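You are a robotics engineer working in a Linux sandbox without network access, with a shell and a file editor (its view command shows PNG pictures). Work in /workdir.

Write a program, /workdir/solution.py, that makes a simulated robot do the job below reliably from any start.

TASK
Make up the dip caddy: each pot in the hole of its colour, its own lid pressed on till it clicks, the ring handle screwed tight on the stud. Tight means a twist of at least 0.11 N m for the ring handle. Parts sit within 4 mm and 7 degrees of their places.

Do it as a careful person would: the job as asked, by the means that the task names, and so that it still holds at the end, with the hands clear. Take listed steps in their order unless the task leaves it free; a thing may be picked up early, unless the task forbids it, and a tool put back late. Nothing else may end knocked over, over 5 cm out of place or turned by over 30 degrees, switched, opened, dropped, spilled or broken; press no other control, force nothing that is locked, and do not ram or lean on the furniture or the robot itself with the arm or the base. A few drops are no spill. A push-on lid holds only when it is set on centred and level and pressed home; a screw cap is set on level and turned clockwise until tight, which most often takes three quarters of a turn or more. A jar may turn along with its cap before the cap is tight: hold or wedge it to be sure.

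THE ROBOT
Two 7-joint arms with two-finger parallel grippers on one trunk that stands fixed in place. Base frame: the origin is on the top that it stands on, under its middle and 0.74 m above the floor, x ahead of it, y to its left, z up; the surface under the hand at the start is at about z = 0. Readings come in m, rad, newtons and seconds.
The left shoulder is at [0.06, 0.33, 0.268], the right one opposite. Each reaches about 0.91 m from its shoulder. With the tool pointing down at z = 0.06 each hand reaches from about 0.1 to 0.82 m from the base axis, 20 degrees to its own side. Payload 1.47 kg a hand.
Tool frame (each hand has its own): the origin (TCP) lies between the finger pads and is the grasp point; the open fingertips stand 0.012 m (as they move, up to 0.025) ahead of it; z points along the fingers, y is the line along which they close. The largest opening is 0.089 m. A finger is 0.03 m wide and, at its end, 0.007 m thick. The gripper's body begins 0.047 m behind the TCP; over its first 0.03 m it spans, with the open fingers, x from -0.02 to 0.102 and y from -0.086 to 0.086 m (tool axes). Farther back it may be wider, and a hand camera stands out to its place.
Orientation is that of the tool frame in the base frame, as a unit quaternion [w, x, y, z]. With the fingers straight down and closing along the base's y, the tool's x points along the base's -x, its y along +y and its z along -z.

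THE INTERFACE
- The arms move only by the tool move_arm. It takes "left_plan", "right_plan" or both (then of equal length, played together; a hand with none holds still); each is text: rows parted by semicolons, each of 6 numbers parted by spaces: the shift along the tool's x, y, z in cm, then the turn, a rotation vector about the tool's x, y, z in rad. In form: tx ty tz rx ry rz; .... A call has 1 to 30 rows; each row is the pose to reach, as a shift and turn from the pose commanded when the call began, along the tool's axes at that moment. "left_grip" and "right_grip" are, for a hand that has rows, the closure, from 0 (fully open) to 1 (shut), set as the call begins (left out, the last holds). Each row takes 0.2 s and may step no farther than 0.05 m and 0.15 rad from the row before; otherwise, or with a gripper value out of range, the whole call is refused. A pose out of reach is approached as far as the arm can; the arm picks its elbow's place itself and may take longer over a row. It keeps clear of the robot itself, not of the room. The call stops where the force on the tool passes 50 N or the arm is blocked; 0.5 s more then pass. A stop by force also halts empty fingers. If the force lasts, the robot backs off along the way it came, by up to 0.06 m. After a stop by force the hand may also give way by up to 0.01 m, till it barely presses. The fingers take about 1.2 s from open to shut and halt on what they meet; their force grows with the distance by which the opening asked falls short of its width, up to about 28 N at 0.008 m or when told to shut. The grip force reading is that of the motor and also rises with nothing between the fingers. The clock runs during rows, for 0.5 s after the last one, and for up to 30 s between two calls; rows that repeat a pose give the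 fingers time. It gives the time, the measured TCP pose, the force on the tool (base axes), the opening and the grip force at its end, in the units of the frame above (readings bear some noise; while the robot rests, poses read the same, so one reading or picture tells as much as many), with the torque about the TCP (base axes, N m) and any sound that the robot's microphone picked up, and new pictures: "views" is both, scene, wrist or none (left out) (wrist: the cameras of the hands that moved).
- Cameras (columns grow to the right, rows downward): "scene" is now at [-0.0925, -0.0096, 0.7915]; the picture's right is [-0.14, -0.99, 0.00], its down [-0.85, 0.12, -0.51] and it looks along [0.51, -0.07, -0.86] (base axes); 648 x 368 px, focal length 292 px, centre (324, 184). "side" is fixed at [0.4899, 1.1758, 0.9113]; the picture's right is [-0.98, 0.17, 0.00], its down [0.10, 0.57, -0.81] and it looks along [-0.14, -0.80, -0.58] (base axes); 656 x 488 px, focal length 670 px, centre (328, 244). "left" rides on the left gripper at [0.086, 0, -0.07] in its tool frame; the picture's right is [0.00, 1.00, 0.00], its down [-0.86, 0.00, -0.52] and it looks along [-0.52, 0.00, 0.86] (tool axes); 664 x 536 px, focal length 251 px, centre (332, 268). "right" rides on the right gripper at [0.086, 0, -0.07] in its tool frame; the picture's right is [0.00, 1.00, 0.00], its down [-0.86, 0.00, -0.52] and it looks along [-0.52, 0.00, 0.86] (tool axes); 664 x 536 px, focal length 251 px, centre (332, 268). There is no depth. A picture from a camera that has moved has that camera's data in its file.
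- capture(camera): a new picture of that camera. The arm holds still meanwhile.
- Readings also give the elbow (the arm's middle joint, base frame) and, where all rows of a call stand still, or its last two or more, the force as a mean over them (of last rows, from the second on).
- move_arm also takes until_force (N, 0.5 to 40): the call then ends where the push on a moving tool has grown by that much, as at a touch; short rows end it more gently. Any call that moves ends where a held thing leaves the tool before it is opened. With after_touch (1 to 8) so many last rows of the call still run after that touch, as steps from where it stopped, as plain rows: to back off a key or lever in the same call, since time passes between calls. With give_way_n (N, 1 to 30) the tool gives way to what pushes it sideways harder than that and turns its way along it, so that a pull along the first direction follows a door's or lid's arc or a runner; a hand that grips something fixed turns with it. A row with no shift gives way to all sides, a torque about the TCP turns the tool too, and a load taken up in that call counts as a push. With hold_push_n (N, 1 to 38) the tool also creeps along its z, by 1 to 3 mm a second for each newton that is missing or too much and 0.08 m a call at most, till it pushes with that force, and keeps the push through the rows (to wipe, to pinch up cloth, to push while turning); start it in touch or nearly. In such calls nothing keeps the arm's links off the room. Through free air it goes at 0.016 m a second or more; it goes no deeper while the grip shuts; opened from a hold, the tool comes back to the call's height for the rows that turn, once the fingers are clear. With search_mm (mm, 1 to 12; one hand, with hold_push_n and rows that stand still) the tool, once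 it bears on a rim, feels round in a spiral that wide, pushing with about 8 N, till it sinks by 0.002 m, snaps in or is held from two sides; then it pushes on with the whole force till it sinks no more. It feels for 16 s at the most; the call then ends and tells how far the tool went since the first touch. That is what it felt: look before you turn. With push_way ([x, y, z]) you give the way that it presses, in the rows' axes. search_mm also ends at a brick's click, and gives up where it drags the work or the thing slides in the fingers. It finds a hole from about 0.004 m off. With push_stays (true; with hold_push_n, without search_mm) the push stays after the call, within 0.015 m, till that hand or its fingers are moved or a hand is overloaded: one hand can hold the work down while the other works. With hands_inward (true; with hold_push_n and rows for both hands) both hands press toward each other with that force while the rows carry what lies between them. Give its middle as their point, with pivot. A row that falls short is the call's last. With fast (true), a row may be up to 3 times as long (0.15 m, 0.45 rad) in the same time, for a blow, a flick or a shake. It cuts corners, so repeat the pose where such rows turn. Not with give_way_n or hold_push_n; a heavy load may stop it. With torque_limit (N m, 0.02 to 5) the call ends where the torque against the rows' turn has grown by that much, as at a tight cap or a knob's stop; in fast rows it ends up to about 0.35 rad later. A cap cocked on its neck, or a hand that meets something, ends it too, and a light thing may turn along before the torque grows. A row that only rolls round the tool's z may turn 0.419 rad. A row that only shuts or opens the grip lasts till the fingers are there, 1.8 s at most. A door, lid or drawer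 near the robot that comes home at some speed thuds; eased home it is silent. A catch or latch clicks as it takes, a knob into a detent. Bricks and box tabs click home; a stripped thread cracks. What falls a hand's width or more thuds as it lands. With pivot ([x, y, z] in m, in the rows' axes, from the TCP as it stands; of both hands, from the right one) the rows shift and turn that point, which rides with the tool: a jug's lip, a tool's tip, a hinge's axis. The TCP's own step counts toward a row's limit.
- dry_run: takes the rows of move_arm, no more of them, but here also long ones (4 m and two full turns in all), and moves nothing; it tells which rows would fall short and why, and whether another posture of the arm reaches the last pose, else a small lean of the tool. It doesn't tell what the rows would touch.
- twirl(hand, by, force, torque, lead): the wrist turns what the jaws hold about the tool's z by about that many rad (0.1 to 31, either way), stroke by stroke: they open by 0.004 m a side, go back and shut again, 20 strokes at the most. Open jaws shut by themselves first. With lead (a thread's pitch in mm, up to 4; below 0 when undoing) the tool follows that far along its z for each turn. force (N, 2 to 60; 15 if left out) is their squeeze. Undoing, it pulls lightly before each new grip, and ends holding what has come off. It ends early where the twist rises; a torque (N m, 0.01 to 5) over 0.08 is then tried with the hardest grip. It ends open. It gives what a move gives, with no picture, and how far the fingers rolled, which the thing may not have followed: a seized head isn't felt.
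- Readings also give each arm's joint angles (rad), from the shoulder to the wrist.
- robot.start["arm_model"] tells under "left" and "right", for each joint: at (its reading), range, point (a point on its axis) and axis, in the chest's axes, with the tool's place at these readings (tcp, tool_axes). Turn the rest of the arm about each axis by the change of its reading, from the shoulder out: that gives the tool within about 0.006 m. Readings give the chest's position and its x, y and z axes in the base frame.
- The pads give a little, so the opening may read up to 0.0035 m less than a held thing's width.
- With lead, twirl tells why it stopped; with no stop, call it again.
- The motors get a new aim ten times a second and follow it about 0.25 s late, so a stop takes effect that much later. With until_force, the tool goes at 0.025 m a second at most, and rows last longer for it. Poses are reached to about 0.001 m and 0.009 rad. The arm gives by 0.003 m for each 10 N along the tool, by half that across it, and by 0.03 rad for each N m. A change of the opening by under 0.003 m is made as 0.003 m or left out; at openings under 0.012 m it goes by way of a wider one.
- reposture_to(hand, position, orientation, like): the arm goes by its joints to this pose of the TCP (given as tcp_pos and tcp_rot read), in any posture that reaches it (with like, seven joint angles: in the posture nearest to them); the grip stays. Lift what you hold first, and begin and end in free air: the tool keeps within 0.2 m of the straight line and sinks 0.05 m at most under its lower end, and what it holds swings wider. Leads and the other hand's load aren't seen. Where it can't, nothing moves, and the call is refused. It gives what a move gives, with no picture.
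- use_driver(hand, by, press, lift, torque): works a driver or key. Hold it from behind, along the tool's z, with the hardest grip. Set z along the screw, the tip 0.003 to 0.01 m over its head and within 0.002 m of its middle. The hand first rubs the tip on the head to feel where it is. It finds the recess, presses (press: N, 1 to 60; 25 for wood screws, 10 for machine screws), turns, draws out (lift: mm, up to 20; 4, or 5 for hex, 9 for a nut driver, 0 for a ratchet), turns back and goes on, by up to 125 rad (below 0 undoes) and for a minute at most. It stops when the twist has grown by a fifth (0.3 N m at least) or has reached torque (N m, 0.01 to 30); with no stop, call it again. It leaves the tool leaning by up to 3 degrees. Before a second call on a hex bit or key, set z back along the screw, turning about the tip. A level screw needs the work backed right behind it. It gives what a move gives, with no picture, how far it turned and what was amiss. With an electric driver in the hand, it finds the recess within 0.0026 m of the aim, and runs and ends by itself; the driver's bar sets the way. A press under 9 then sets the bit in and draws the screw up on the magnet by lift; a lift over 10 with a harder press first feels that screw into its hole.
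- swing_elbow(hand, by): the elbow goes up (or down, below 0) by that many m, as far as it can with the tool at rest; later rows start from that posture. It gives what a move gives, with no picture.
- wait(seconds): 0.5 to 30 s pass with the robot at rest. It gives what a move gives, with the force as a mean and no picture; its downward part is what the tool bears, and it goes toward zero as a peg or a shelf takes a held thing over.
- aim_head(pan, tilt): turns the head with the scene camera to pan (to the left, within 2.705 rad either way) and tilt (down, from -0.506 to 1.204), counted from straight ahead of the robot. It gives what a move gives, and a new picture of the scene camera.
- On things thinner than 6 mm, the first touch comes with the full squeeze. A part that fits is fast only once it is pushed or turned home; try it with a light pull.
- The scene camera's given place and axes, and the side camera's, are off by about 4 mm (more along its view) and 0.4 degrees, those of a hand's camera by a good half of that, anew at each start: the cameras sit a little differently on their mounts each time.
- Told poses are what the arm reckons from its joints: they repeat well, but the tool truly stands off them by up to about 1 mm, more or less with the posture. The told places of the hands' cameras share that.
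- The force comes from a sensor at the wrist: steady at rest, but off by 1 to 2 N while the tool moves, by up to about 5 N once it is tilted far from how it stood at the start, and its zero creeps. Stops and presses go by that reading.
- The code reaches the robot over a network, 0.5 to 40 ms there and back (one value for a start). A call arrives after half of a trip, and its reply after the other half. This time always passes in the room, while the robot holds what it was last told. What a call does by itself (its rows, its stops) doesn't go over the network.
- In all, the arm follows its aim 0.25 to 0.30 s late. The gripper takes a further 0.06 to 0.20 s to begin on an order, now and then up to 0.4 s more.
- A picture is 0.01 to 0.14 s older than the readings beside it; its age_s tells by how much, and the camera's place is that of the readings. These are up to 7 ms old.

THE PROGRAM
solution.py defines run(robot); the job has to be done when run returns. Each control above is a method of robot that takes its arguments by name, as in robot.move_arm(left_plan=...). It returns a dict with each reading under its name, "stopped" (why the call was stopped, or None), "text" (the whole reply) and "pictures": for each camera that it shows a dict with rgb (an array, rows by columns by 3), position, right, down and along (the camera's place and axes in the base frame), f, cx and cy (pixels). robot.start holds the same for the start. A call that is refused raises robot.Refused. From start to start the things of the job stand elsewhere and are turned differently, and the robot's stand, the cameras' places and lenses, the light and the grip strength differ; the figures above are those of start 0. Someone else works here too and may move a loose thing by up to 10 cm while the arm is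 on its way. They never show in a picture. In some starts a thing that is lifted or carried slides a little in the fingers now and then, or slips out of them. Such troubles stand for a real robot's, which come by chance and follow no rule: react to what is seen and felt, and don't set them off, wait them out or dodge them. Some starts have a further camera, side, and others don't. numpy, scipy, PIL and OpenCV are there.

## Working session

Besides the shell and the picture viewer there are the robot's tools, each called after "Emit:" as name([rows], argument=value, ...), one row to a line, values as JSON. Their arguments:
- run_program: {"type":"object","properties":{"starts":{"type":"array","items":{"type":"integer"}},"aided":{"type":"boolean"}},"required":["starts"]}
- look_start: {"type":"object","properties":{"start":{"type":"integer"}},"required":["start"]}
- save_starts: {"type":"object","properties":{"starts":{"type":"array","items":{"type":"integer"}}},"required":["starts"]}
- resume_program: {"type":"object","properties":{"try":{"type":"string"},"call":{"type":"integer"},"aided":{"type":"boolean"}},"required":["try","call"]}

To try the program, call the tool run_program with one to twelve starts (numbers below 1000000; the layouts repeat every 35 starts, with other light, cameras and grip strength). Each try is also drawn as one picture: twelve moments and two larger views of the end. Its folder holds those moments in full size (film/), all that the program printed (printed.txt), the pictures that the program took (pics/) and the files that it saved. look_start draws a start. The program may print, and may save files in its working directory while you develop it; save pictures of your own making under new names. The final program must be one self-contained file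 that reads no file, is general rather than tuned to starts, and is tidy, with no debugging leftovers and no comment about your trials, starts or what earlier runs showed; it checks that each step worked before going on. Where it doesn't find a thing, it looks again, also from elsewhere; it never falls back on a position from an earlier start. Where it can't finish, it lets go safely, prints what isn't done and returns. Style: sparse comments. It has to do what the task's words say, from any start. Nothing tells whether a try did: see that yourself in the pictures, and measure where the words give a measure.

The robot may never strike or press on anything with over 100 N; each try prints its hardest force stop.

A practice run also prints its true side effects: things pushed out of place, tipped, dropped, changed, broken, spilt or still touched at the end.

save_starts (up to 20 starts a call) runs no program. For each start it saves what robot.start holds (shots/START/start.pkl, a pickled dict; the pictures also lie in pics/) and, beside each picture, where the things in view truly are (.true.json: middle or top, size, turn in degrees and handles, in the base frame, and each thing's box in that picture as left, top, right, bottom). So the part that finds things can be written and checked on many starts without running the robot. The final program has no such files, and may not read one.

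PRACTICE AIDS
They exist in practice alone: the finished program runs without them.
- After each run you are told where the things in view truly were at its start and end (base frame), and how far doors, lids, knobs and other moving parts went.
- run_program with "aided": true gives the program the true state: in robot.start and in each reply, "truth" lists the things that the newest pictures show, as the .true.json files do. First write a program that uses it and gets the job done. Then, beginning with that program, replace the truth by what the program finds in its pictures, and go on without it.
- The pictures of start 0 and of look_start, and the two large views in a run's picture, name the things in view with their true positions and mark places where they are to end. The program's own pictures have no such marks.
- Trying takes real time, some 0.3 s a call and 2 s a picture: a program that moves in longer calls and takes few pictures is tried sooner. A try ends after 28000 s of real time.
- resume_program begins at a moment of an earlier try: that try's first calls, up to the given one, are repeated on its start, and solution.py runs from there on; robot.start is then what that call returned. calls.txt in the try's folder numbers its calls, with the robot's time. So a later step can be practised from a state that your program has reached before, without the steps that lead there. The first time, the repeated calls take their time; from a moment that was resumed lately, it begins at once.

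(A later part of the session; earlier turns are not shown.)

```bash
cd /workdir && cat dev/src/a_scene.py dev/src/b_vision.py
```

```text
"""Make up the dip caddy: pots into their holes, lids pressed on, the ring handle screwed tight."""
import contextlib
import copy
import itertools
from dataclasses import dataclass, field, replace

import cv2
import numpy as np
from scipy import ndimage
from scipy.optimize import least_squares, linear_sum_assignment
from scipy.spatial.transform import Rotation

COLOURS = ("white", "red", "green", "orange", "brown", "yellow")

# Sizes of the parts, m.
POT_R, POT_H, DIP_R, DIP_H = 0.0245, 0.040, 0.0227, 0.0378
LID_R, LID_H, LID_EDGE = 0.0277, 0.010, 0.0083
CADDY_HALF, CADDY_TOP, HOLE_FLOOR = np.array([0.092, 0.128]), 0.0243, 0.006
HOLES = np.array([(x, y) for x in (0.044, -0.044) for y in (0.08, 0.0, -0.08)])
HOLE_R, COLLAR_R = 0.0234, 0.0306
LID_RESTING, LID_HOME = 0.041, 0.039
STUD_R, STUD_TOP, KNOB_RESTING = 0.0045, 0.037, 0.029
KNOB_R, KNOB_H, SHAFT_R = 0.0158, 0.0163, 0.003
RING_R, WIRE_R, RING_AT, HANDLE_H, HANDLE_DROOP = 0.0215, 0.0027, 0.101, 0.126, np.radians(7)
LEAFLET_HALF, LEAFLET_H, LEAFLET_LEAN = np.array([0.097, 0.21]), 0.265, np.radians(63)

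SHOULDERS = {"left": np.array([0.06, 0.33, 0.268]), "right": np.array([0.06, -0.33, 0.268])}
UP = np.array([0.0, 0.0, 1.0])


class Trouble(Exception):
    """A step did not work."""


class Blocked(Trouble):
    """An arm did not get where it was sent."""


class Moved(Trouble):
    """A part is not where it was seen."""


def unit(angle):
    return np.stack([np.cos(angle), np.sin(angle), np.zeros_like(angle)], -1)


def wrap(angle):
    return (angle + np.pi) % (2 * np.pi) - np.pi


def turned(xy, angle):
    c, s = np.cos(angle), np.sin(angle)
    return np.asarray(xy) @ np.array([[c, s], [-s, c]])


def to_world(pose, xy, z):
    """Points given in the frame of a thing at pose (x, y, yaw)."""
    flat = turned(xy, pose[2]) + pose[:2]
    return np.concatenate([flat, np.broadcast_to(z, flat.shape[:-1])[..., None]], -1)


def to_local(pose, points):
    return turned(np.asarray(points)[..., :2] - pose[:2], -pose[2])


def cylinder_gap(points, centre, radius, top):
    aside = np.hypot(points[..., 0] - centre[0], points[..., 1] - centre[1]) - radius
    return np.maximum(aside, points[..., 2] - top)


def box_gap(points, pose, half, top):
    aside = np.abs(to_local(pose, points)) - half
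    flat = np.linalg.norm(np.maximum(aside, 0), axis=-1) + np.minimum(aside.max(-1), 0)
    return np.maximum(flat, points[..., 2] - top)


def rod_gap(points, start, end, radius):
    way = np.subtract(end, start)
    share = np.clip((points - start) @ way / (way @ way), 0, 1)
    return np.linalg.norm(points - start - share[..., None] * way, axis=-1) - radius


@dataclass(eq=False)
class Part:
    """A pot, a lid or the handle. Its foot is the middle of its underside."""
    kind: str
    colour: str = "ring"
    foot: np.ndarray = None
    yaw: float = 0.0
    lying: bool = False
    done: bool = False
    missed_at: list = field(default_factory=list)

    def __str__(self):
        return f"the {self.colour} {self.kind}"

    @property
    def radius(self):
        return {"pot": POT_R, "lid": LID_R, "handle": KNOB_R}[self.kind]

    @property
    def height(self):
        return {"pot": POT_H, "lid": LID_H, "handle": HANDLE_H}[self.kind]

    @property
    def axis(self):
        if not self.lying:
            return UP
        return unit(self.yaw) * np.cos(HANDLE_DROOP) - UP * np.sin(HANDLE_DROOP)

    @property
    def section(self):
        """Two directions across the axis; the first is level."""
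        level = unit(self.yaw + np.pi / 2)
        return np.array([level, np.cross(self.axis, level)])

    def spheres(self):
        """The room that the part needs while carried, as rows of x, y, z, radius; it may slide down in the fingers."""
        if self.kind == "handle":
            along = np.array([0.01, 0.04, 0.06, RING_AT])
            return np.c_[self.foot + along[:, None] * self.axis, [0.017, 0.005, 0.005, 0.025]]
        rim = self.foot - 0.008 * UP + self.radius * unit(np.linspace(0, 2 * np.pi, 12, endpoint=False))
        return np.c_[rim, np.zeros(len(rim))]

    def solid(self):
        """The corners of a prism round the part."""
        rim = unit(np.linspace(0, 2 * np.pi, 16, endpoint=False))[:, :2] @ self.section
        top = max(self.radius, RING_R + WIRE_R) * rim + self.height * self.axis
        return self.foot + np.vstack([self.radius * rim, top])

    def gap(self, points):
        if self.lying:
            return rod_gap(points, self.foot + 0.01 * self.axis, self.foot + RING_AT * self.axis, 0.025)
        radius = max(self.radius, 0.025 if self.kind == "handle" else 0)
        return cylinder_gap(points, self.foot, radius, self.foot[2] + self.height)


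class Scene:
    """Where the things are, as far as they have been seen."""

    def __init__(self):
        self.pots = {colour: Part("pot", colour) for colour in COLOURS}
        self.lids = {colour: Part("lid", colour) for colour in COLOURS}
        self.handle = Part("handle", lying=True)
        self.parts = [*self.pots.values(), *self.lids.values(), self.handle]
        self.caddy = None
        self.holes = {}
        self.leaflet = None

    def set_caddy(self, pose):
        for part in self.parts:
            if part.foot is not None and self.on_caddy(part.foot):
                part.foot = to_world(pose, to_local(self.caddy, part.foot), part.foot[2])
        self.caddy = pose

    def hole(self, colour):
        return to_world(self.caddy, self.holes[colour], HOLE_FLOOR)

    def on_caddy(self, points):
        return (np.abs(to_local(self.caddy, points)) < CADDY_HALF).all(-1)

    def in_place(self, part):
        """Whether a pot stands in its hole, a lid lies over it, or the handle is on the stud."""
        place = self.caddy if part.kind == "handle" else self.hole(part.colour)
        return part.foot is not None and np.linalg.norm((part.foot - place)[:2]) < 0.0055

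    def furniture_gap(self, points):
        """Distance to the leaflet and to the wall behind it, less a margin."""
        if self.leaflet is None:
            return np.maximum(0.36 - points[..., 0], points[..., 2] - LEAFLET_H)
        ahead = to_local(self.leaflet, points)[..., 0] + LEAFLET_HALF[0]
        face = points[..., 2] * np.cos(LEAFLET_LEAN) - ahead * np.sin(LEAFLET_LEAN)
        leaflet = np.maximum(box_gap(points, self.leaflet, LEAFLET_HALF, LEAFLET_H), face) - 0.008
        return np.minimum(leaflet, self.leaflet[0] + LEAFLET_HALF[0] + 0.01 - points[..., 0])

    @staticmethod
    def robot_gap(points):
        """Distance to the arms' columns and the head's mast."""
        gaps = [cylinder_gap(points, (0.005, 0), 0.052, 0.08),
                box_gap(points, np.array([-0.015, 0, 0]), (0.09, 0.025), 0.11),
                rod_gap(points, (0, 0, 0.1), (-0.12, 0, 0.75), 0.022)]
        for shoulder in SHOULDERS.values():
            gaps += [cylinder_gap(points, shoulder, 0.063, 0.012), cylinder_gap(points, shoulder, 0.047, 0.32),
                     box_gap(points, np.array([shoulder[0] - 0.06, shoulder[1], 0]), (0.035, 0.028), 0.06)]
        return np.min(gaps, 0)

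    def gap(self, points, skip=()):
        """Distance from each point to the nearest thing other than the table."""
        gaps = [self.furniture_gap(points), self.robot_gap(points)]
        if self.caddy is not None:
            gaps += [box_gap(points, self.caddy, CADDY_HALF, CADDY_TOP),
                     cylinder_gap(points, self.caddy, STUD_R, STUD_TOP)]
        gaps += [part.gap(points) for part in self.parts if part.foot is not None and part not in skip]
        return np.min(gaps, 0)


# Colours as multiples of the table's.
TINTS = {
    "pot": dict(white=(1.19, 1.20, 1.08), red=(1.02, 0.37, 0.30), green=(0.53, 0.79, 0.35),
                orange=(1.12, 0.64, 0.30), brown=(0.52, 0.35, 0.27), yellow=(1.15, 1.02, 0.32)),
    "lid": dict(white=(1.17, 1.20, 1.25), red=(1.01, 0.38, 0.37), green=(0.41, 0.75, 0.48),
                orange=(1.14, 0.75, 0.30), brown=(0.52, 0.40, 0.33), yellow=(1.15, 1.10, 0.38))}
# A face with more fine contrast than this bears a lid's lettering.
LETTERING = dict(white=0.11, red=0.12, green=0.12, orange=0.06, brown=0.12, yellow=0.06)
TABLE_MIDDLE, TABLE_HALF = np.array([0.26, 0.0]), np.array([0.44, 0.95])


def tint_cost(colour, tint, ceiling):
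    """How far a colour is from a tint under some shade and some glare, in a picture that clips at ceiling."""
    shade, glare = np.meshgrid(np.geomspace(0.4, 2, 25), np.linspace(0, 0.9, 16) ** 2)
    shown = np.minimum((shade[..., None] * np.power(tint, 2.2) + glare[..., None]) ** (1 / 2.2), ceiling)
    return np.min((((shown - colour) / 0.04) ** 2).sum(-1) + (np.log(shade) / 0.5) ** 2 + glare / 0.2)


def level_grid(centre, half, step, z):
    x, y = (middle + np.arange(-reach, reach, step) for middle, reach in zip(centre[:2], np.broadcast_to(half, 2)))
    return np.stack(np.broadcast_arrays(x[:, None], y, z), -1)


def peaks(score, least, apart):
    """Indices of a map's local maxima, the best first."""
    score = np.nan_to_num(score)
    found = np.argwhere((score == ndimage.maximum_filter(score, apart)) & (score > least))
    return [tuple(index) for index in found[np.argsort(-score[tuple(found.T)])]]


def edge_field(image):
    """For each pixel, a complex number: twice the angle of its gradient, of size about 1 on a clear edge."""
    smooth = cv2.GaussianBlur(image, (5, 5), 0.8)
    slope = np.nan_to_num(cv2.Sobel(smooth, -1, 1, 0) + 1j * cv2.Sobel(smooth, -1, 0, 1)) / 8
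    energy = (np.abs(slope) ** 2).sum(-1)
    around = np.maximum(energy, 1.5 * cv2.GaussianBlur(energy, (0, 0), 1.5))
    return (slope ** 2).sum(-1) / (around + 0.018 ** 2)


# An outline has rows of a point, its tangent, and the change of colour from its left to its right.
ANY, PALER, GREYER = np.zeros(3), np.full(3, 0.58), np.array([-1, -1, 2])


def circle(centre, radius, change=ANY, count=48, plane=np.eye(3)[:2]):
    angle = np.linspace(0, 2 * np.pi, count, endpoint=False)
    outward, tangent = unit(angle)[:, :2] @ plane, unit(angle + np.pi / 2)[:, :2] @ plane
    return np.c_[centre + radius * outward, tangent, np.tile(change, (count, 1))]


def line(start, end, count, change=ANY):
    return np.c_[np.linspace(start, end, count), np.tile(np.r_[end - start, change], (count, 1))]


def tube_outline(spine, radius, eye):
    aside = np.cross(spine[:, 3:6], eye - spine[:, :3])
    aside = np.pad(radius * aside / np.linalg.norm(aside, axis=1, keepdims=True), ((0, 0), (0, 6)))
    return np.vstack([spine + aside, spine - aside])


def silhouette(corners, picture, change, count=32):
    """The outline of a convex solid."""
    hull = corners[cv2.convexHull(picture.project(corners).astype(np.float32), clockwise=True, returnPoints=False).ravel()]
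    sides = np.roll(hull, -1, 0) - hull
    ends = np.r_[0, np.linalg.norm(sides, axis=1).cumsum()]
    share, side = np.modf(np.interp(np.arange(count) / count * ends[-1], ends, np.arange(len(ends))))
    side = side.astype(int)
    return np.c_[hull[side] + share[:, None] * sides[side], sides[side], np.tile(change, (count, 1))]


def drum_outline(foot, axis, radius, height, eye):
    """The rims of a solid cylinder as far as they show from eye."""
    sight = eye - foot - axis * ((eye - foot) @ axis)
    plane = np.array([sight, np.cross(axis, sight)]) / np.linalg.norm(sight)
    facing = circle(0, 1)[:, 0] * np.linalg.norm(sight) > 1.3 * radius
    return np.vstack([circle(foot + along * axis, radius, plane=plane)[facing | (side * ((eye - foot) @ axis - along) > 0)]
                      for along, side in ((0, -1), (height, 1))])


def disc_outline(kind, foot, picture):
    if kind == "lid":
        return drum_outline(foot - 0.0008 * UP, UP, LID_R, LID_EDGE + 0.0008, picture.eye)
    # The rim hides the near edge of the dip, so that the edge seen is higher there.
    bearing = np.arctan2(*(picture.eye - foot)[1::-1])
    plane = np.array([unit(bearing) + 0.055 * UP, unit(bearing + np.pi / 2)])
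    face = picture.colours(circle(foot + DIP_H * UP, DIP_R / 2)[:, :3])
    bleached = (face > picture.ceiling * (0.96, 0.96, 0.8)).all(1).sum() > np.isfinite(face[:, 0]).sum() / 2
    return circle(foot + DIP_H * UP, DIP_R, -PALER if bleached else GREYER, plane=plane)


def caddy_outline(pose, eye):
    corners = to_world(pose, CADDY_HALF * [(1, 1), (-1, 1), (-1, -1), (1, -1)], 0)
    sides = []
    for start, end in zip(corners, np.roll(corners, -1, 0)):
        top = UP * CADDY_TOP * (np.cross(end - start, eye - start)[2] > 0)
        sides.append(line(start + top, end + top, 34, PALER)[2:-2])
    return np.vstack(sides + [circle(hole, radius, change, 24) for hole in to_world(pose, HOLES, CADDY_TOP)
                              for radius, change in ((HOLE_R, PALER), (COLLAR_R, -PALER))])


def knob_outline(handle, picture):
    rims = [circle(handle.foot + along * handle.axis, KNOB_R, plane=handle.section)[:, :3] for along in (0, KNOB_H)]
    return silhouette(np.vstack(rims), picture, PALER)


def stem_outline(handle, eye):
    foot, axis = handle.foot, handle.axis
    ring = circle(foot + RING_AT * axis, RING_R, count=18, plane=np.array([axis, unit(handle.yaw + handle.lying * np.pi / 2)]))
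    return np.vstack([tube_outline(line(foot + 0.03 * axis, foot + 0.072 * axis, 10), SHAFT_R, eye),
                      tube_outline(ring, WIRE_R, eye)])


def turned_outline(outline, pivot, angle):
    points = to_world(np.r_[pivot[:2], angle], outline[:, :2] - pivot[:2], outline[:, 2])
    return np.c_[points, turned(outline[:, 3:5], angle), outline[:, 5:]]


def leaflet_corners(pose):
    low = LEAFLET_HALF * [(-1, 1), (-1, -1)]
    high = low[::-1] + (LEAFLET_H / np.tan(LEAFLET_LEAN), 0)
    return np.vstack([to_world(pose, low, 0), to_world(pose, high, LEAFLET_H)])


def leaflet_outline(pose):
    corners = leaflet_corners(pose)
    return np.vstack([line(start, end, 16)[1:-1] for start, end in zip(corners, np.roll(corners, -1, 0))])


def hand_solids(width):
    """What a hand's camera sees of the hand, as convex solids in the tool frame."""
    tip, half = tip_ahead(width), width / 2
    sections = ((tip - 0.001, 0.001, 0.007), (tip - 0.03, 0.001, 0.012), (tip - 0.045, 0, 0.022), (-0.047, -0.002, 0.04))
    fingers = [[(x, side * (half + y), z) for x in (-0.015, 0.015) for z, *ys in pair for y in ys]
               for side in (-1, 1) for pair in zip(sections, sections[1:])]
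    return np.array(fingers + [list(itertools.product((-0.03, 0.02), (-0.1, 0.1), (-0.043, -0.07)))])


class Picture:
    """A picture whose colours are multiples of the table's; they are NaN where the view is blocked."""

    def __init__(self, camera, data, mount):
        self.camera = camera
        rgb = data["rgb"].astype(np.float32)
        some = rgb[:400:3, ::3].reshape(-1, 3) + 1
        hue, table = some / some.mean(1, keepdims=True), np.array([1.04, 1.02, 0.94])
        for tolerance in (0.08, 0.04):
            pale = (np.abs(hue - table / table.mean()).max(1) < tolerance) & (some.mean(1) > 110)
< truncated lines 343-468 >
...+ np.r_[trial @ ways, np.zeros(6)])], np.array([far, 0, up]),
                np.array(spread), picture.reaches(middle, slack), in_view) for far in aways for up in ups]
    shift, match = max(fits, key=lambda found: found[1] - 15 * np.linalg.norm(found[0]))
    return shift @ ways, match


def mean_of(maps):
    maps = np.array(maps)
    return np.nansum(maps, 0) / np.maximum(np.isfinite(maps).sum(0), 1), np.isfinite(maps).any(0)


def fit_caddy(pictures, guess, spread=(0.01, 0.01, 0.05), reaches=(6, 4, 2.5, 1.5)):
    return fit(lambda pose: [(picture, caddy_outline(pose, picture.eye)) for picture in pictures],
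               guess, np.array(spread), reaches, 0.15)


def seek_caddy(pictures, middle, half):
    """The dark slab in an area that best shows the caddy's outline: its pose, and the share that matches."""
    grid = level_grid(middle, half, 0.005, CADDY_TOP)
    dark, seen = mean_of([picture.darkness(grid) for picture in pictures])
    yaws, around = np.radians(np.arange(-90, 90, 4)), level_grid((0, 0), 0.1925, 0.005, 0) + 0.0025
    scores = []
    for yaw in yaws:
        gap = box_gap(around - UP, np.array([0, 0, yaw]), CADDY_HALF, 0)
        slab, margin = gap < 0, (gap > 0.008) & (gap < 0.035)
        scores.append(cv2.filter2D((dark - 0.4) * seen, -1, slab / slab.sum() - margin / margin.sum()))
    fits = [fit_caddy(pictures, np.r_[grid[i, j, :2], yaws[k]]) for k, i, j in peaks(np.array(scores), 0.2, 9)[:4]]
    return max(fits, key=lambda found: found[1], default=(None, 0))


def seek_leaflet(pictures, caddy):
    """The pose behind the caddy at which the leaflet's outline shows best, and the share of it that matches."""
    grid = level_grid(caddy[:2] + (0.3, 0), (0.2, 0.3), 0.006, 0)
    options = []
    for yaw in np.radians(np.arange(-14, 15, 2)):
        outlines = leaflet_outline(np.array([0, 0, yaw]))[::2] + np.pad(grid, ((0, 0), (0, 0), (0, 6)))[:, :, None]
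        score = np.nansum(pictures[-1].agreement(outlines), -1)
        options += [(score[index], np.r_[grid[index][:2], yaw]) for index in peaks(score, 0, 5)[:3]]
    fits = [fit(lambda pose: [(picture, leaflet_outline(pose)) for picture in pictures], guess, np.array([0.01, 0.01, 0.03]),
                (5, 3, 2), 0.1) for _, guess in sorted(options, key=lambda option: -option[0])[:8]]
    return max(fits, key=lambda found: found[1], default=(None, 0))


@dataclass(eq=False)
class Sighting:
    """Something like a part in one picture, with the log odds for each colour that it may have."""
    picture: Picture
    part: Part
    odds: dict

    @property
    def height(self):
        return {"pot": DIP_H, "lid": LID_EDGE, "handle": 0.005}[self.part.kind]

    def apply(self, part):
        part.foot, part.lying = self.part.foot, self.part.lying
        part.yaw = self.part.yaw if part.lying else part.yaw + wrap(2 * (self.part.yaw - part.yaw)) / 2


def sight_discs(picture, kind, grid, allowed):
    """Pots or lids that stand on the allowed points of a level grid."""
    radius, top = (DIP_R, DIP_H) if kind == "pot" else (LID_R, LID_EDGE)
    roundness = picture.roundness(grid + top * UP, radius) * allowed
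    for index in peaks(roundness, 0.38, 9)[:24]:
        foot = grid[index]
        aways = (0, -0.003, 0.003) if picture.pixel_size(foot) < 0.001 else (0,)
        shift, match = fit_shift(picture, disc_outline(kind, foot, picture), (0.005, 0.005, 1e-6), 0.0022, aways)
        face = picture.colours(level_grid(foot + shift, 0.0145, 0.0007, foot[2] + top))
        seen = np.isfinite(face[..., 0])
        if seen.mean() > 0.6:
            colour = np.median(face[seen], 0)
            grey = np.where(seen, face.mean(-1), colour.mean())
            lettering = np.percentile(np.abs(grey - ndimage.median_filter(grey, 13)), 96)
            close, odds = np.interp(picture.pixel_size(foot), (0.001, 0.002), (1, 0.7)), {}
            for name, tint in TINTS[kind].items():
                lidlike = 5.5 * close * np.log(np.clip(lettering / (close * LETTERING[name]), 0.45, 2.2))
                odds[name] = (7 * roundness[index] + 12 * match - 3.8 * np.sqrt(tint_cost(colour, tint, picture.ceiling)) - 8.3
                              + (lidlike if kind == "lid" else -lidlike))
            yield Sighting(picture, Part(kind, foot=foot + shift), odds)


def sight_handles(picture, grid, allowed):
    """Dark knobs with a shaft and a ring, lying or standing on the allowed points of a level grid."""
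    dark = np.nan_to_num(picture.darkness(grid + KNOB_R * UP), nan=0.3)
    step = grid[1, 0, 0] - grid[0, 0, 0]
    blob = cv2.GaussianBlur(dark, (0, 0), 0.006 / step) - cv2.GaussianBlur(dark, (0, 0), 0.03 / step)
    for index, lying in itertools.product(peaks(blob * allowed, 0.3, 11)[:6], (True, False)):
        ray = grid[index] + KNOB_R * UP - picture.eye
        knob = picture.eye + ray * ((KNOB_R - 0.001 if lying else KNOB_H / 2) - picture.eye[2]) / ray[2]
        handles = [Part("handle", yaw=yaw, lying=lying) for yaw in np.radians(range(0, 360, 3) if lying else range(0, 180, 9))]
        for handle in handles:
            handle.foot = knob - KNOB_H / 2 * handle.axis
        stems = np.array([stem_outline(handle, picture.eye) for handle in handles])
        handle = handles[np.nansum(picture.agreement(stems), -1).argmax()]
        shift, knob_match = fit_shift(picture, knob_outline(handle, picture), (0.005, 0.005, 1e-6), 0.004, (0, -0.005, 0.005))
        handle.foot = handle.foot + shift
        outline = np.vstack([knob_outline(handle, picture), stem_outline(handle, picture.eye)])
        turn, match = fit(lambda trial: [(picture, turned_outline(outline, knob + shift, trial[0]))], np.zeros(1),
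                          np.array([0.1]), picture.reaches(knob, 0.003))
        handle.yaw += turn[0]
        handle.foot = knob + shift - KNOB_H / 2 * handle.axis
        yield Sighting(picture, handle, {"ring": 12 * knob_match + 28 * match + 5 * blob[index] - (22 if lying else 25.5)})


def sight_load(picture, load):
    """How far a held part is from where it was thought to be."""
    steps = 0.003 * np.arange(-3, 4)
    if load.kind == "handle":
        shift, match = fit_shift(picture, knob_outline(load, picture), (0.002, 0.001, 0.0007), 0.002, steps, (0,), 0.4)
        return shift * (match > 0.6)
    outline = disc_outline(load.kind, load.foot, picture)
    shift, match = fit_shift(picture, outline, (0.002, 0.001, 0.0007), 0.002, steps[2:-2], (0,), 0.4)
    slide, better = fit_shift(picture, outline, (0.002, 0.001, 0.002), 0.002, steps, steps, 0.4)
    if better > match + 0.15:
        return slide * (better > 0.4)
    return shift * (match > 0.3) * (0.5 if load.kind == "pot" else 1)


def identify(sightings, parts):
    """The best sighting of each part that shows; what one part accounts for is not used for another."""
    def near(seen, foot):
        return foot is not None and np.linalg.norm(foot - seen.part.foot) < 0.02

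    found = {}
    while True:
        options = []
        for part in (part for part in parts if part not in found):
            odds = {seen: seen.odds[part.colour] + 4 * near(seen, part.foot) for seen in sightings if seen.part.kind == part.kind}
            likely = [seen for seen in odds if odds[seen] > 0]
            for first in likely:
                group = [seen for seen in likely if near(seen, first.part.foot)]
                best = max(group, key=lambda seen: np.sqrt(odds[seen]) / seen.picture.pixel_size(seen.part.foot))
                misses = sum(near(first, foot) for foot in part.missed_at)
                options.append((sum(odds[seen] for seen in group) / 4 ** misses, odds[best], part, best))
        if not options:
            return found
        *_, part, found[part] = max(options, key=lambda option: option[:2])
        solid = found[part].part.solid()
        sightings = [seen for seen in sightings if not seen.picture.covers(solid, seen.part.foot + seen.height * UP)]


class Eyes:
    """Takes pictures and keeps the scene up to date."""

    def __init__(self, link, scene):
        self.link, self.scene = link, scene
        self.mounts = {camera: np.zeros(6) for camera in ("left", "right", "scene")}
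        self.anchor = None

    def capture(self, camera):
        return Picture(camera, self.link.call("capture", camera=camera)["pictures"][camera], self.mounts[camera])

    def look_down(self, pan):
        self.link.call("aim_head", pan=pan, tilt=1.15)
        return self.capture("scene")

    def look(self, arm):
        """A picture from a hand, less the hand and its load; finds how the load sits in the fingers."""
        picture = self.capture(arm.name).without(arm.position + hand_solids(arm.width) @ arm.axes.T)
        if arm.load is None:
            return picture
        load = replace(arm.load, foot=arm.position + arm.axes @ arm.load_foot, yaw=arm.state[3] - arm.load_spin)
        if abs(arm.state[4] - arm.load_pitch) < 0.05:
            load.foot = load.foot + sight_load(picture, load)
            arm.load_foot = (load.foot - arm.position) @ arm.axes
        return picture.without([load.solid()])

    def less_leaflet(self, picture):
        return picture.without([] if self.scene.leaflet is None else [leaflet_corners(self.scene.leaflet)])

    def bare(self, picture):
        """The picture less the parts and the leaflet, which hide the caddy."""
        solids = [part.solid() for part in self.scene.parts if part.foot is not None]
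        solids = [np.maximum(solid, (-9, -9, CADDY_TOP)) if self.scene.on_caddy(solid[0]) else solid for solid in solids]
        return self.less_leaflet(picture).without(solids)

    def locate_caddy(self, pictures):
        pose, match = seek_caddy(pictures, TABLE_MIDDLE, TABLE_HALF)
        if match < 0.15:
            raise Trouble("the caddy is nowhere to be seen")
        self.fix_caddy(pose)

    def follow_caddy(self, picture):
        """Seeks the caddy round its place in a picture from the head, and tells whether it has been moved."""
        pose, match = seek_caddy([self.less_leaflet(picture)], self.anchor, 0.33)
        if match < 0.4:
            return False
        pose[2] = self.anchor[2] + wrap(2 * (pose[2] - self.anchor[2])) / 2
        moved = (np.abs(pose - self.anchor) > (0.008, 0.008, 0.04)).any()
        if moved:
            self.fix_caddy(pose)
        return moved

    def fix_caddy(self, pose):
        self.anchor = pose
        self.scene.set_caddy(pose)

    def read_collars(self, pictures):
        """Gives each hole the colour of its collar."""
        costs = []
        for hole in to_world(self.scene.caddy, HOLES, CADDY_TOP):
            collar = circle(hole, (HOLE_R + COLLAR_R) / 2)[:, :3]
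            views = [picture for picture in pictures if np.isfinite(picture.colours(collar)).mean() > 0.5]
            views.sort(key=lambda view: view.pixel_size(hole))
            costs.append([sum(np.sqrt(tint_cost(np.nanmedian(view.colours(collar), 0), TINTS["lid"][name], view.ceiling))
                              for view in views[:4]) for name in COLOURS])
        self.scene.holes = {COLOURS[name]: HOLES[hole] for hole, name in zip(*linear_sum_assignment(costs))}

    def calibrate(self, camera, pictures):
        """Finds how a camera sits on its mount from its views of the caddy."""
        views = [self.bare(picture) for picture in pictures if picture.camera == camera]
        free = 1e-6 if camera == "scene" else 0.01
        spread = np.r_[free, free, 5 * free, np.repeat((0.004, 0.007) if camera == "scene" else (0.002, 0.004), 3)]
        found, match = fit(lambda trial: [(view.remount(trial[3:]), caddy_outline(trial[:3], view.eye)) for view in views],
                           np.r_[self.scene.caddy, np.zeros(6)], spread, (12, 7, 4, 2.5, 1.5, 1.5)[2 * (camera == "scene"):], 0.1)
        if match < 0.55:
            raise Trouble(f"the {camera} camera's views of the caddy do not agree")
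        self.fix_caddy(found[:3])
        self.mounts[camera] = found[3:]
        for picture in pictures:
            picture.remount(self.mounts[picture.camera])

    def locate_leaflet(self, pictures):
        pose, match = seek_leaflet(pictures, self.scene.caddy)
        if match > 0.2:
            self.scene.leaflet = pose

    def check_caddy(self, picture):
        """Weighs one close picture against the caddy's measured pose; false if it shows the caddy to be gone."""
        view, reaches = [self.bare(picture)], picture.reaches(np.r_[self.anchor[:2], 0], 0.0025)
        if np.isfinite(view[0].colours(caddy_outline(self.anchor, picture.eye)[:, :3])).mean() < 0.15:
            return True
        pose, match = fit_caddy(view, self.anchor, (0.0015, 0.0015, 0.01), reaches)
        if match < 0.64:
            guesses = self.anchor + level_grid((0, 0), 0.01, 0.004, 0).reshape(-1, 3) + (0.002, 0.002, 0)
            pose, match = max((fit_caddy(view, guess, reaches=reaches) for guess in guesses), key=lambda found: found[1])
        if match < 0.55:
            return False
        if np.linalg.norm((pose - self.anchor) * (1, 1, 0.1)) > 0.003:
            self.anchor = pose
        self.scene.set_caddy((pose + self.anchor) / 2)
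        return True

    def sightings(self, picture):
        scene, picture = self.scene, self.less_leaflet(picture)
        area = (picture.eye, 0.32, 0.0015) if picture.eye[2] < 0.3 else (TABLE_MIDDLE, TABLE_HALF, 0.0025)
        table = level_grid(*area, 0)
        free = (box_gap(table - UP, scene.caddy, CADDY_HALF, 0) > 0.01) & (scene.robot_gap(table) > 0.01)
        found = [*sight_discs(picture, "pot", table, free), *sight_discs(picture, "lid", table, free)]
        if not scene.handle.done:
            found += sight_handles(picture, table, free)
        for kind, level in (("pot", HOLE_FLOOR), ("lid", LID_RESTING)):
            grid = level_grid(scene.caddy, 0.18, area[2], level)
            found += sight_discs(picture, kind, grid, scene.on_caddy(grid))
        return found

    def take_stock(self, pictures):
        """Finds anew all the parts that are not done with."""
        found = identify([seen for picture in pictures for seen in self.sightings(picture)], self.scene.parts)
        for part in self.scene.parts:
            if not part.done:
                part.foot = None
                if part in found:
                    found[part].apply(part)

    def find(self, part, picture):
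        """Looks for a part in a close picture, and corrects the places of its neighbours."""
        found = identify(self.sightings(picture), self.scene.parts)
        for other, seen in found.items():
            near = other.foot is not None and np.linalg.norm(other.foot - seen.part.foot) < 0.02
            if other is part or (near and not other.done and picture.pixel_size(other.foot) < 0.001):
                seen.apply(other)
        if part not in found and not part.done:
            part.missed_at.append(part.foot)
            part.foot = None
        return part in found
```

```bash
cd /workdir && sed -n 135,290p dev/src/b_vision.py
```

```text
               for side in (-1, 1) for pair in zip(sections, sections[1:])]
    return np.array(fingers + [list(itertools.product((-0.03, 0.02), (-0.1, 0.1), (-0.043, -0.07)))])


class Picture:
    """A picture whose colours are multiples of the table's; they are NaN where the view is blocked."""

    def __init__(self, camera, data, mount):
        self.camera = camera
        rgb = data["rgb"].astype(np.float32)
        some = rgb[:400:3, ::3].reshape(-1, 3) + 1
        hue, table = some / some.mean(1, keepdims=True), np.array([1.04, 1.02, 0.94])
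        for tolerance in (0.08, 0.04):
            pale = (np.abs(hue - table / table.mean()).max(1) < tolerance) & (some.mean(1) > 110)
            table = np.median(some[pale], axis=0) if pale.sum() > 100 else 170 * table / table.mean()
        self.rgb, self.ceiling = rgb / table.astype(np.float32), 254 / table
        self.field = edge_field(self.rgb)
        self.focal, self.centre = data["f"], np.array([data["cx"], data["cy"]]) - 0.5
        self.told_eye = np.array(data["position"], float)
        self.told_axes = Rotation.from_matrix(np.c_[data["right"], data["down"], data["along"]]).as_matrix()
        self.remount(mount)

    def remount(self, mount):
        """Corrects the camera's place by a shift and a turn in its own axes."""
        self.eye = self.told_eye + self.told_axes @ mount[:3]
        self.axes = self.told_axes @ Rotation.from_rotvec(mount[3:]).as_matrix()
        return self

    def without(self, solids):
        """A copy in which convex solids, each given by its corners, block the view."""
        other = copy.copy(self)
        blocked = np.zeros(self.rgb.shape[:2], np.uint8)
        for corners in solids:
            if ((corners - self.eye) @ self.axes[:, 2]).max() > 0.02:
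                cv2.fillConvexPoly(blocked, self.hull(corners), 1)
        other.rgb = np.where(cv2.dilate(blocked, np.ones((5, 5)))[..., None], np.float32(np.nan), self.rgb)
        return other

    def project(self, points):
        seen = (points - self.eye) @ self.axes
        return self.centre + self.focal * seen[..., :2] / np.maximum(seen[..., 2:], 0.01)

    def hull(self, corners):
        return cv2.convexHull(self.project(corners).round().astype(np.int32))

    def covers(self, corners, point):
        return cv2.pointPolygonTest(self.hull(corners), tuple(self.project(point)), False) >= 0

    def pixel_size(self, point):
        return np.linalg.norm(point - self.eye) / self.focal

    def reaches(self, point, slack):
        """Shrinking ranges, in pixels, in which to look for the edges of a thing that may be off by slack."""
        first = max(slack / self.pixel_size(point), 3)
        return np.geomspace(first, 1.5, int(np.log(first) / 0.5) + 1)

    def pixels(self, uv):
        u, v = uv.reshape(len(uv), -1, 2).clip(-9, 9999).astype(np.float32).transpose(2, 0, 1)
        return cv2.remap(self.rgb, u, v, cv2.INTER_LINEAR, borderValue=(np.nan,) * 3).reshape(*uv.shape[:-1], 3)

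    def colours(self, points):
        return self.pixels(self.project(points))

    def trace(self, outline):
        """Where an outline lies in the picture, and its normals there."""
        uv = self.project(outline[..., :3])
        way = self.project(outline[..., :3] + 1e-4 * outline[..., 3:6]) - uv
        return uv, np.stack([-way[..., 1], way[..., 0]], -1) / (np.linalg.norm(way, axis=-1, keepdims=True) + 1e-12)

    def agreement(self, outline):
        """How well the picture's edges run along each point of an outline; NaN where that is not seen."""
        uv, normal = self.trace(outline)
        index = np.round(uv).clip(0, np.array(self.field.shape[::-1]) - 1)
        u, v = np.moveaxis(index.astype(int), -1, 0)
        along = (self.field[v, u] * (normal[..., 0] - 1j * normal[..., 1]) ** 2).real
        return np.where((np.abs(index - uv).max(-1) < 1) & np.isfinite(self.rgb[v, u, 0]), along, np.nan)

    def edges(self, outline, reach):
        """For each point of an outline: the nearest strong edge within reach pixels, normal, weight, and if it is in view."""
        uv, normal = self.trace(outline)
        steps = np.arange(-reach - 1, reach + 1.1, 0.5)
        profile = self.pixels(uv[:, None] + steps[:, None] * normal[:, None])
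        slope = 2 * ndimage.gaussian_filter1d(profile, 1.3, axis=1, order=1, mode="nearest")
        change = outline[:, None, 6:]
        strength = np.where(change.any(-1), (slope * change).sum(-1), np.linalg.norm(slope, axis=-1))
        strength = np.nan_to_num(strength).clip(0)
        before, here, after = strength[:, :-2], strength[:, 1:-1], strength[:, 2:]
        merit = np.sqrt(here) * np.exp(-(steps[1:-1] / reach) ** 2) * (here >= before) * (here > after)
        best = np.arange(len(uv)), merit.argmax(1)
        offset = steps[1:-1][best[1]] + 0.25 * (before - after)[best] / np.minimum(before - 2 * here + after, -1e-9)[best]
        seen = np.isfinite(profile).all((1, 2))
        weight = np.clip(here[best] / 0.03 - 0.25, 0, 1) * (merit[best] > 0) * seen
        return uv + offset.clip(-reach - 1, reach + 1)[:, None] * normal, normal, weight, seen

    def roundness(self, grid, radius):
        """How well edges follow a circle round each point of a level grid."""
        view = self.colours(grid)
        radius = radius / (grid[1, 0, 0] - grid[0, 0, 0])
        steps = np.arange(-int(radius) - 3, int(radius) + 4)
        offset = steps + 1j * steps[:, None]
        ring = np.exp(-(np.abs(offset) - radius) ** 2 / 1.2)
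        kernel, field = ring * np.exp(2j * np.angle(offset)) / ring.sum(), edge_field(view)
        score = cv2.filter2D(field.real.astype(float), -1, kernel.real) + cv2.filter2D(field.imag.astype(float), -1, kernel.imag)
        seen = cv2.filter2D(np.isfinite(view[..., 0]).astype(float), -1, ring / ring.sum())
        return np.where(np.isfinite(view[..., 0]), score / np.maximum(seen, 0.7), 0)

    def darkness(self, points):
        return np.clip((0.8 - self.colours(points).max(-1)) / 0.25, 0, 1)


def fit(model, guess, spread, reaches, in_view=0.7):
    """Draws the (picture, outline) pairs of model(params) onto the edges seen; gives params and the share that match."""
    params = np.array(guess, float)

    def misses(trial):
        return ((np.vstack([picture.project(outline[:, :3]) for picture, outline in model(trial)]) - uv) * normal).sum(1)

    for reach in reaches:
        edges = [picture.edges(outline, reach) for picture, outline in model(params)]
        uv, normal, weight, seen = map(np.concatenate, zip(*edges))
        miss, step = misses(params), np.zeros(len(params))
        slopes = np.array([misses(params + 1e-3 * change) - miss for change in np.diag(spread)]) / 1e-3
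        for _ in range(6):
            pull = slopes * weight / (1 + ((miss + step @ slopes) / (reach / 4)) ** 2)
            step = -np.linalg.solve(pull @ slopes.T + np.eye(len(params)), pull @ miss + (params - guess) / spread)
        params += step * spread
    along = np.concatenate([np.where(outline[:, 6:].any(1), 1, picture.agreement(outline)) for picture, outline in model(params)])
    match = along.clip(0) * np.exp(-((miss + step @ slopes) / 1.2) ** 2) * weight
    return params, np.nansum(match) / max(seen.sum(), in_view * len(seen))


def fit_shift(picture, outline, spread, slack, aways=(0,), ups=(0,), in_view=0.7):
    """The shift that draws an outline onto the edges seen, and the share that match.

    The spread counts away from the eye, across and up; the fit is tried from each of the shifts away and up.
    """
    middle = outline[:, :3].mean(0)
    away = np.arctan2(*(middle - picture.eye)[1::-1])
    ways = np.array([unit(away), unit(away + np.pi / 2), UP])
    fits = [fit(lambda trial: [(picture, outline + np.r_[trial @ ways, np.zeros(6)])], np.array([far, 0, up]),
                np.array(spread), picture.reaches(middle, slack), in_view) for far in aways for up in ups]
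    shift, match = max(fits, key=lambda found: found[1] - 15 * np.linalg.norm(found[0]))
    return shift @ ways, match


def mean_of(maps):
    maps = np.array(maps)
    return np.nansum(maps, 0) / np.maximum(np.isfinite(maps).sum(0), 1), np.isfinite(maps).any(0)


def fit_caddy(pictures, guess, spread=(0.01, 0.01, 0.05), reaches=(6, 4, 2.5, 1.5)):
    return fit(lambda pose: [(picture, caddy_outline(pose, picture.eye)) for picture in pictures],
               guess, np.array(spread), reaches, 0.15)


def seek_caddy(pictures, middle, half):
```

```bash
cd /workdir && cat dev/src/c_motion.py
```

```text
# A state of a hand is (x, y, z, heading, pitch): the fingers close along a level line, the camera
# stands out towards the heading, and a positive pitch tips the fingers towards the heading.
PITCHES = np.radians([0, -12, 12, -24, 24, 36, 48])
HOVER = 0.06
WRIST = 0.247
PARKED_JOINTS = [-1.4, 0.14, 0.0, 1.74, 0.0, 1.26, 0.0]


def frame(state):
    """The tool's axes as columns, for one state or for rows of them."""
    heading, pitch = np.asarray(state)[..., 3], np.asarray(state)[..., 4, None]
    ahead = unit(heading)
    return np.stack([ahead * np.cos(pitch) + UP * np.sin(pitch), unit(heading - np.pi / 2),
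                     ahead * np.sin(pitch) - UP * np.cos(pitch)], -1)


def state_for(point, in_tool, heading, pitch):
    """The state that brings a point of the tool frame to a point of the base frame."""
    state = np.array([0, 0, 0, heading, pitch], float)
    state[:3] = point - frame(state) @ in_tool
    return state


def shifted(state, shift):
    return state + np.r_[shift, 0, 0]


def raised(state, height):
    return shifted(state, UP * height)


def tip_ahead(width):
    return np.interp(width, [0.01, 0.03, 0.05, 0.06, 0.075, 0.089], [0.025, 0.0245, 0.0225, 0.0207, 0.017, 0.012])


def pinch_state(point, width, heading, pitch):
    """Fingers shut to width on an upright thing, with their lowest edge as high as point."""
    slope = abs(np.sin(pitch))
    inset = min(0.015, 0.0015 / max(slope, 1e-6))
    on_tip = np.array([-np.sign(pitch) * (0.015 - inset), 0, tip_ahead(width)])
    return state_for(point + UP * inset * slope, on_tip, heading, pitch)


def hand_spheres(width):
    """The fingers, and the rest of the hand, as rows of x, y, z, radius in the tool frame."""
    tip, half = tip_ahead(width), width / 2
    fingers = [(x, side * (half + thick), tip - back, 0) for x in np.linspace(-0.015, 0.015, 5) for side in (-1, 1)
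               for back, thick in ((0, 0), (0, 0.007), (0.014, 0.013), (0.038, 0.028))]
    body = [(x, y * (half + 0.042), z, 0) for x in (-0.02, 0.02) for y in np.linspace(-1, 1, 7) for z in (-0.047, -0.077)]
    body += [(x, y, z, 0) for x in (0.05, 0.076, 0.102) for y in (-0.025, 0, 0.025) for z in (-0.047, -0.075, -0.1)]
    body += [(0, y, -0.11, 0.04) for y in (-0.025, 0.025)] + [(0, 0, z, 0.05) for z in (-0.16, -0.21, -0.26)]
    return np.array(fingers), np.array(body)


def between(start, end, step, turn=0.12):
    """States from just after start to end along a straight line."""
    count = max(np.linalg.norm(end[:3] - start[:3]) / step, np.linalg.norm(end[3:] - start[3:]) / turn, 1)
    return np.linspace(start, end, int(np.ceil(count)) + 1)[1:]


def thinned(start, path, step, turn):
    """As few states of a dense path as keep the steps within the limits and the corners in place."""
    path = np.vstack([start, path])
    kept, last = [], 0
    for i in range(1, len(path) - 1):
        way = path[i + 1] - path[last]
        share = (i - last) / (i + 1 - last)
        bend = np.linalg.norm(np.cross(path[i, :3] - path[last, :3], way[:3])) / (np.linalg.norm(way[:3]) + 1e-9)
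        if np.linalg.norm(way[:3]) > step or np.linalg.norm(way[3:]) > turn or bend * share > 0.003:
            kept.append(i)
            last = i
    return path[kept + [len(path) - 1]]


class Link:
    """The robot with its newest readings and the sounds heard."""

    def __init__(self, robot):
        self.robot = robot
        self.readings = dict(robot.start)
        self.sounds = []

    def call(self, control, **arguments):
        try:
            reply = getattr(self.robot, control)(**arguments)
        except self.robot.Refused as refusal:
            raise Trouble(f"{control} was refused: {refusal}") from refusal
        self.readings.update(reply)
        if reply.get("heard"):
            self.sounds.append(str(reply["heard"]))
        return reply


class Arm:
    def __init__(self, name, link, scene):
        self.name, self.link, self.scene = name, link, scene
        self.side = 1 if name == "left" else -1
        self.shoulder = SHOULDERS[name]
        self.load = None
        self.load_foot = None
        self.load_pitch = self.load_spin = self.width_asked = 0.0
        self.load_spheres = np.zeros((0, 4))
        self.parked = False
        self.hopeless = set()
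        self.failures = []
        self.heading = self.bearing(self.position) + self.side * self.read("joint angles")[6]

    def read(self, what):
        return np.array(self.link.readings[f"{self.name}_{what}"], float)

    @property
    def position(self):
        return self.read("tcp_pos")

    @property
    def axes(self):
        return Rotation.from_quat(np.roll(self.read("tcp_rot"), -1)).as_matrix()

    @property
    def width(self):
        return float(self.read("width"))

    @property
    def state(self):
        axes = self.axes
        heading = self.heading + wrap(np.arctan2(axes[0, 1], -axes[1, 1]) - self.heading)
        return np.r_[self.position, heading, np.arctan2(axes[:, 2] @ unit(heading), -axes[2, 2])]

    def bearing(self, point):
        return np.arctan2(point[1] - self.shoulder[1], point[0] - self.shoulder[0])

    def to_polar(self, state):
        bearing = self.bearing(state)
        return np.array([np.hypot(*(state[:2] - self.shoulder[:2])), bearing, state[2], state[3] - bearing, state[4]])

    def from_polar(self, polar):
        reach, bearing, z, twist, pitch = np.asarray(polar).T
        return np.stack([self.shoulder[0] + reach * np.cos(bearing), self.shoulder[1] + reach * np.sin(bearing),
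                         z, bearing + twist, pitch], -1)

    def headings(self, point, step=15, through=0.0):
        """Headings that the wrist's range allows over a point."""
        bearing = self.bearing(point)
        twists = wrap(through - bearing) + np.radians(np.arange(-360, 361, step))
        return bearing + twists[np.abs(twists) <= np.radians(200)]

    def strain(self, state):
        """How awkward a state is for the arm; infinite where it is out of reach."""
        wrist = state[:3] - WRIST * frame(state)[:, 2]
        near, far = np.hypot(*(wrist - self.shoulder)[:2]), np.linalg.norm(wrist - self.shoulder)
        other = np.hypot(*(wrist - self.shoulder * (1, -1, 1))[:2])
        if near < 0.188 or far > 0.715 or other < 0.14:
            return np.inf
        twist = abs(state[3] - self.bearing(state))
        failures = sum(np.hypot(*(state - other)[:2]) < 0.025 and abs(state[3] - other[3]) < 0.6 for other in self.failures)
        return (0.15 * twist + 1.2 * max(twist - 2.0, 0) + failures
                + 8 * (max(0.24 - near, 0) + max(far - 0.58, 0) + max(0.24 - other, 0)))

    def clearance(self, path, width=None, skip=(), load=None):
        """The least distance between the arm and the room along a path."""
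        path = np.atleast_2d(path)
        fingers, body = hand_spheres(self.width if width is None else width)
        spheres = np.vstack([body, fingers, self.load_spheres if load is None else load])
        axes = frame(path)
        points = path[:, None, :3] + np.einsum("nij,kj->nki", axes, spheres[:, :3])
        wrist = path[:, :3] - WRIST * axes[:, :, 2]
        inward = self.shoulder + 0.15 * UP - wrist
        inward /= np.linalg.norm(inward, axis=1, keepdims=True)
        forearm = wrist[:, None] + inward[:, None] * np.array([0.076, 0.15, 0.23])[:, None]
        return min((self.scene.gap(points, skip) - spheres[:, 3]).min(),
                   (points[:, :len(body), 2] - body[:, 3]).min() - 0.005,
                   self.scene.furniture_gap(forearm).min() - 0.06, forearm[..., 2].min() - 0.07)

    def routes(self, start, goal, width=None, skip=(), load=None):
        """Paths that swing round the arm's column and keep clear of the room, the short ones first."""
        margin = min(0.01, *(self.clearance(end, width, skip, load) - 0.002 for end in (start, goal)))
        a, b = self.to_polar(start), self.to_polar(goal)
        paths = []
        for level, hub in itertools.product((0, 0.12, 0.17, 0.24, 0.31), (None, 0.3, 0.4, 0.22)):
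            if 0 < level <= min(a[2], b[2]):
                continue
            high = [np.r_[end[:2], max(end[2], level), end[3:]] for end in (a, b)]
            inner = [np.r_[hub, end[1:]] for end in high if hub]
            corners = [a, high[0], *inner, high[1], b]
            legs = [np.linspace(p, q, 2 + int(np.linalg.norm((q - p) * (1, 0.6, 1, 0.25, 0.25)) / 0.006))[1:]
                    for p, q in zip(corners, corners[1:]) if np.any(p != q)]
            paths.append(self.from_polar(np.vstack(legs or [b[None]])))
        for path in sorted(paths, key=len):
            if self.clearance(path[::-3], width, skip, load) >= margin:
                yield path

    def rows(self, path, lead_in=False):
        """The plan for a path; a lead-in parts the first step where the tool has been pushed askew."""
        axes, rows = self.axes, [np.zeros(6)]
        for state in path:
            turn = Rotation.from_matrix(axes.T @ frame(state)).as_rotvec()
            other = turn * (1 - 2 * np.pi / max(np.linalg.norm(turn), 1e-9))
            turn = min(turn, other, key=lambda option: np.linalg.norm(option - rows[-1][3:]))
            rows.append(np.r_[100 * (state[:3] - self.position) @ axes, turn])
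        parts = 1 + lead_in * int(max(np.linalg.norm(rows[1][:3]) / 4.9, np.linalg.norm(rows[1][3:]) / 0.145))
        rows = [*np.linspace(rows[0], rows[1], parts + 1)[1:], *rows[2:]]
        return {f"{self.name}_plan": "; ".join(" ".join(f"{value:.4f}" for value in row) for row in rows)}

    def rehearse(self, *paths):
        """What a dry run has against these paths, played one after the other; empty if nothing."""
        rows = thinned(self.state, np.vstack(paths), 0.15, 0.6)
        if len(rows) > 30:
            rows = rows[np.linspace(0, len(rows) - 1, 30).round().astype(int)]
        try:
            text = self.link.robot.dry_run(**self.rows(rows))["text"]
        except self.link.robot.Refused as refusal:
            return str(refusal)
        return text if "fall short" in text else ""

    def plan(self, goal, then=(), start=None, after=(), **hand):
        """A path to goal from which the paths of then can be played, or None."""
        end = tuple(np.round(then[-1][-1] if then else goal, 3))
        if end in self.hopeless:
            return None
        for path in itertools.islice(self.routes(self.state if start is None else start, goal, **hand), 4):
            objection = self.rehearse(*after, path, *then)
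            if not objection:
                return path
            if "no clear posture" in objection:
                self.hopeless.add(end)
                break
        return None

    def nearest(self, path):
        turn = np.abs(wrap(path[:, 3:] - self.state[3:])).sum(1)
        return np.argmin(np.linalg.norm(path[:, :3] - self.position, axis=1) + 0.05 * turn)

    def follow(self, path, **options):
        """Plays a path and tells why it stopped early, if it did."""
        self.parked = False
        for first in range(0, len(path), 27):
            rows = path[first:first + 27]
            reply = self.link.call("move_arm", **self.rows(rows, lead_in=True), **options)
            self.heading = rows[self.nearest(rows), 3]
            self.feel_load()
            if reply["stopped"]:
                return reply["stopped"]
        return None

    def feel_load(self):
        if self.load and self.width < self.width_asked + 0.001:
            part = self.load
            self.forget_load()
            raise Moved(f"{part} slipped out of the fingers")

    def misses(self, state, shift=0.004, turn=0.05):
        error = self.state - state
        return np.linalg.norm(error[:3]) > shift or np.abs(error[3:]).max() > turn

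    def travel(self, path, retrace=True):
        """Plays a path to its end, or else goes back the way it came."""
        step, start = 0.028 if self.load else 0.042, self.state
        stopped = self.follow(thinned(start, path, step, 0.125))
        if not stopped and self.misses(path[-1]) and not self.misses(path[-1], 0.015, 0.1):
            stopped = self.follow(path[-1:])
        if stopped or self.misses(path[-1]):
            self.failures.append(path[-1])
            if retrace:
                back = np.vstack([start, path])[self.nearest(path)::-1]
                self.follow(thinned(self.state, np.vstack([between(self.state, back[0], 0.006, 0.03), back]), step, 0.125))
            raise Blocked(f"the {self.name} hand did not get there: {stopped or 'it fell short'}")

    def slide(self, goal):
        self.travel(between(self.state, goal, 0.006, 0.03), retrace=False)

    def go(self, goal, then=(), path=None):
        """Travels to goal if there is a way; tells whether it got there."""
        path = self.plan(goal, then) if path is None else path
        try:
            if path is not None:
                self.travel(path)
        except Blocked:
            return False
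        return path is not None

    def lower(self, goal, force):
        """Goes over goal and down to it, gently at the end; tells whether it touched on the way."""
        over = np.r_[goal[:2], self.position[2], goal[3:]]
        slow = raised(goal, min(0.012, over[2] - goal[2]))
        path = np.vstack([between(self.state, over, 0.005), between(over, slow, 0.005), between(slow, goal, 0.0015)])
        stopped = self.follow(path, until_force=force)
        touched = "as much as was asked" in (stopped or "")
        if not touched and (stopped or self.misses(goal)):
            self.failures.append(goal)
            raise Blocked(f"the {self.name} hand did not get down: {stopped or 'it fell short'}")
        return touched

    def nudge(self, shift):
        """A small step from the commanded pose, which keeps up a push."""
        row = " ".join(f"{value:.4f}" for value in 100 * shift @ self.axes) + " 0 0 0"
        return self.link.call("move_arm", **{f"{self.name}_plan": row})["stopped"]

    def twist(self, angle, step=0.15, rest=0, **options):
        """Rolls the tool clockwise about its own axis, from the commanded pose."""
        turns = list(np.linspace(0, angle, int(abs(angle) / step) + 2)[1:]) + [angle] * rest
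        start = self.state[3]
        plan = "; ".join(f"0 0 0 0 0 {turn:.4f}" for turn in turns)
        stopped = self.link.call("move_arm", **{f"{self.name}_plan": plan}, **options)["stopped"]
        self.heading = start - angle / 2
        return stopped

    def grip(self, width):
        self.width_asked, closure = width, float(np.clip(1 - width / 0.089, 0, 1))
        self.link.call("move_arm", **{f"{self.name}_plan": "0 0 0 0 0 0", f"{self.name}_grip": closure})
        return self.width

    def take(self, part, pitch):
        """Notes that the fingers hold a part, which is upright when the tool has this pitch."""
        spheres = part.spheres()
        self.load, self.load_pitch = part, pitch
        self.load_spin = self.state[3] - part.yaw
        self.load_foot = (part.foot - self.position) @ self.axes
        self.load_spheres = np.c_[(spheres[:, :3] - self.position) @ self.axes, spheres[:, 3]]
        part.foot = None

    def forget_load(self):
        self.load, self.load_spheres = None, np.zeros((0, 4))

    def park(self):
        """Swings the arm out to its own side, where it leaves the table to the other arm and the head."""
        if not self.parked:
            self.parked = any(self.go(self.from_polar([reach, self.side * 1.4, 0.27, 0, 0])) for reach in (0.52, 0.42, 0.32))
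        if not self.parked:
            raise Trouble(f"the {self.name} arm finds no way out to its side")

    def reset(self):
        """Parks the arm in its usual posture, as rows may have wound it up or folded its wrist over."""
        with contextlib.suppress(Trouble):
            self.park()
            if np.abs(self.read("joint angles") - PARKED_JOINTS).max() > 0.9:
                self.link.call("reposture_to", hand=self.name, position=self.position.tolist(),
                               orientation=self.read("tcp_rot").tolist(), like=PARKED_JOINTS)
```

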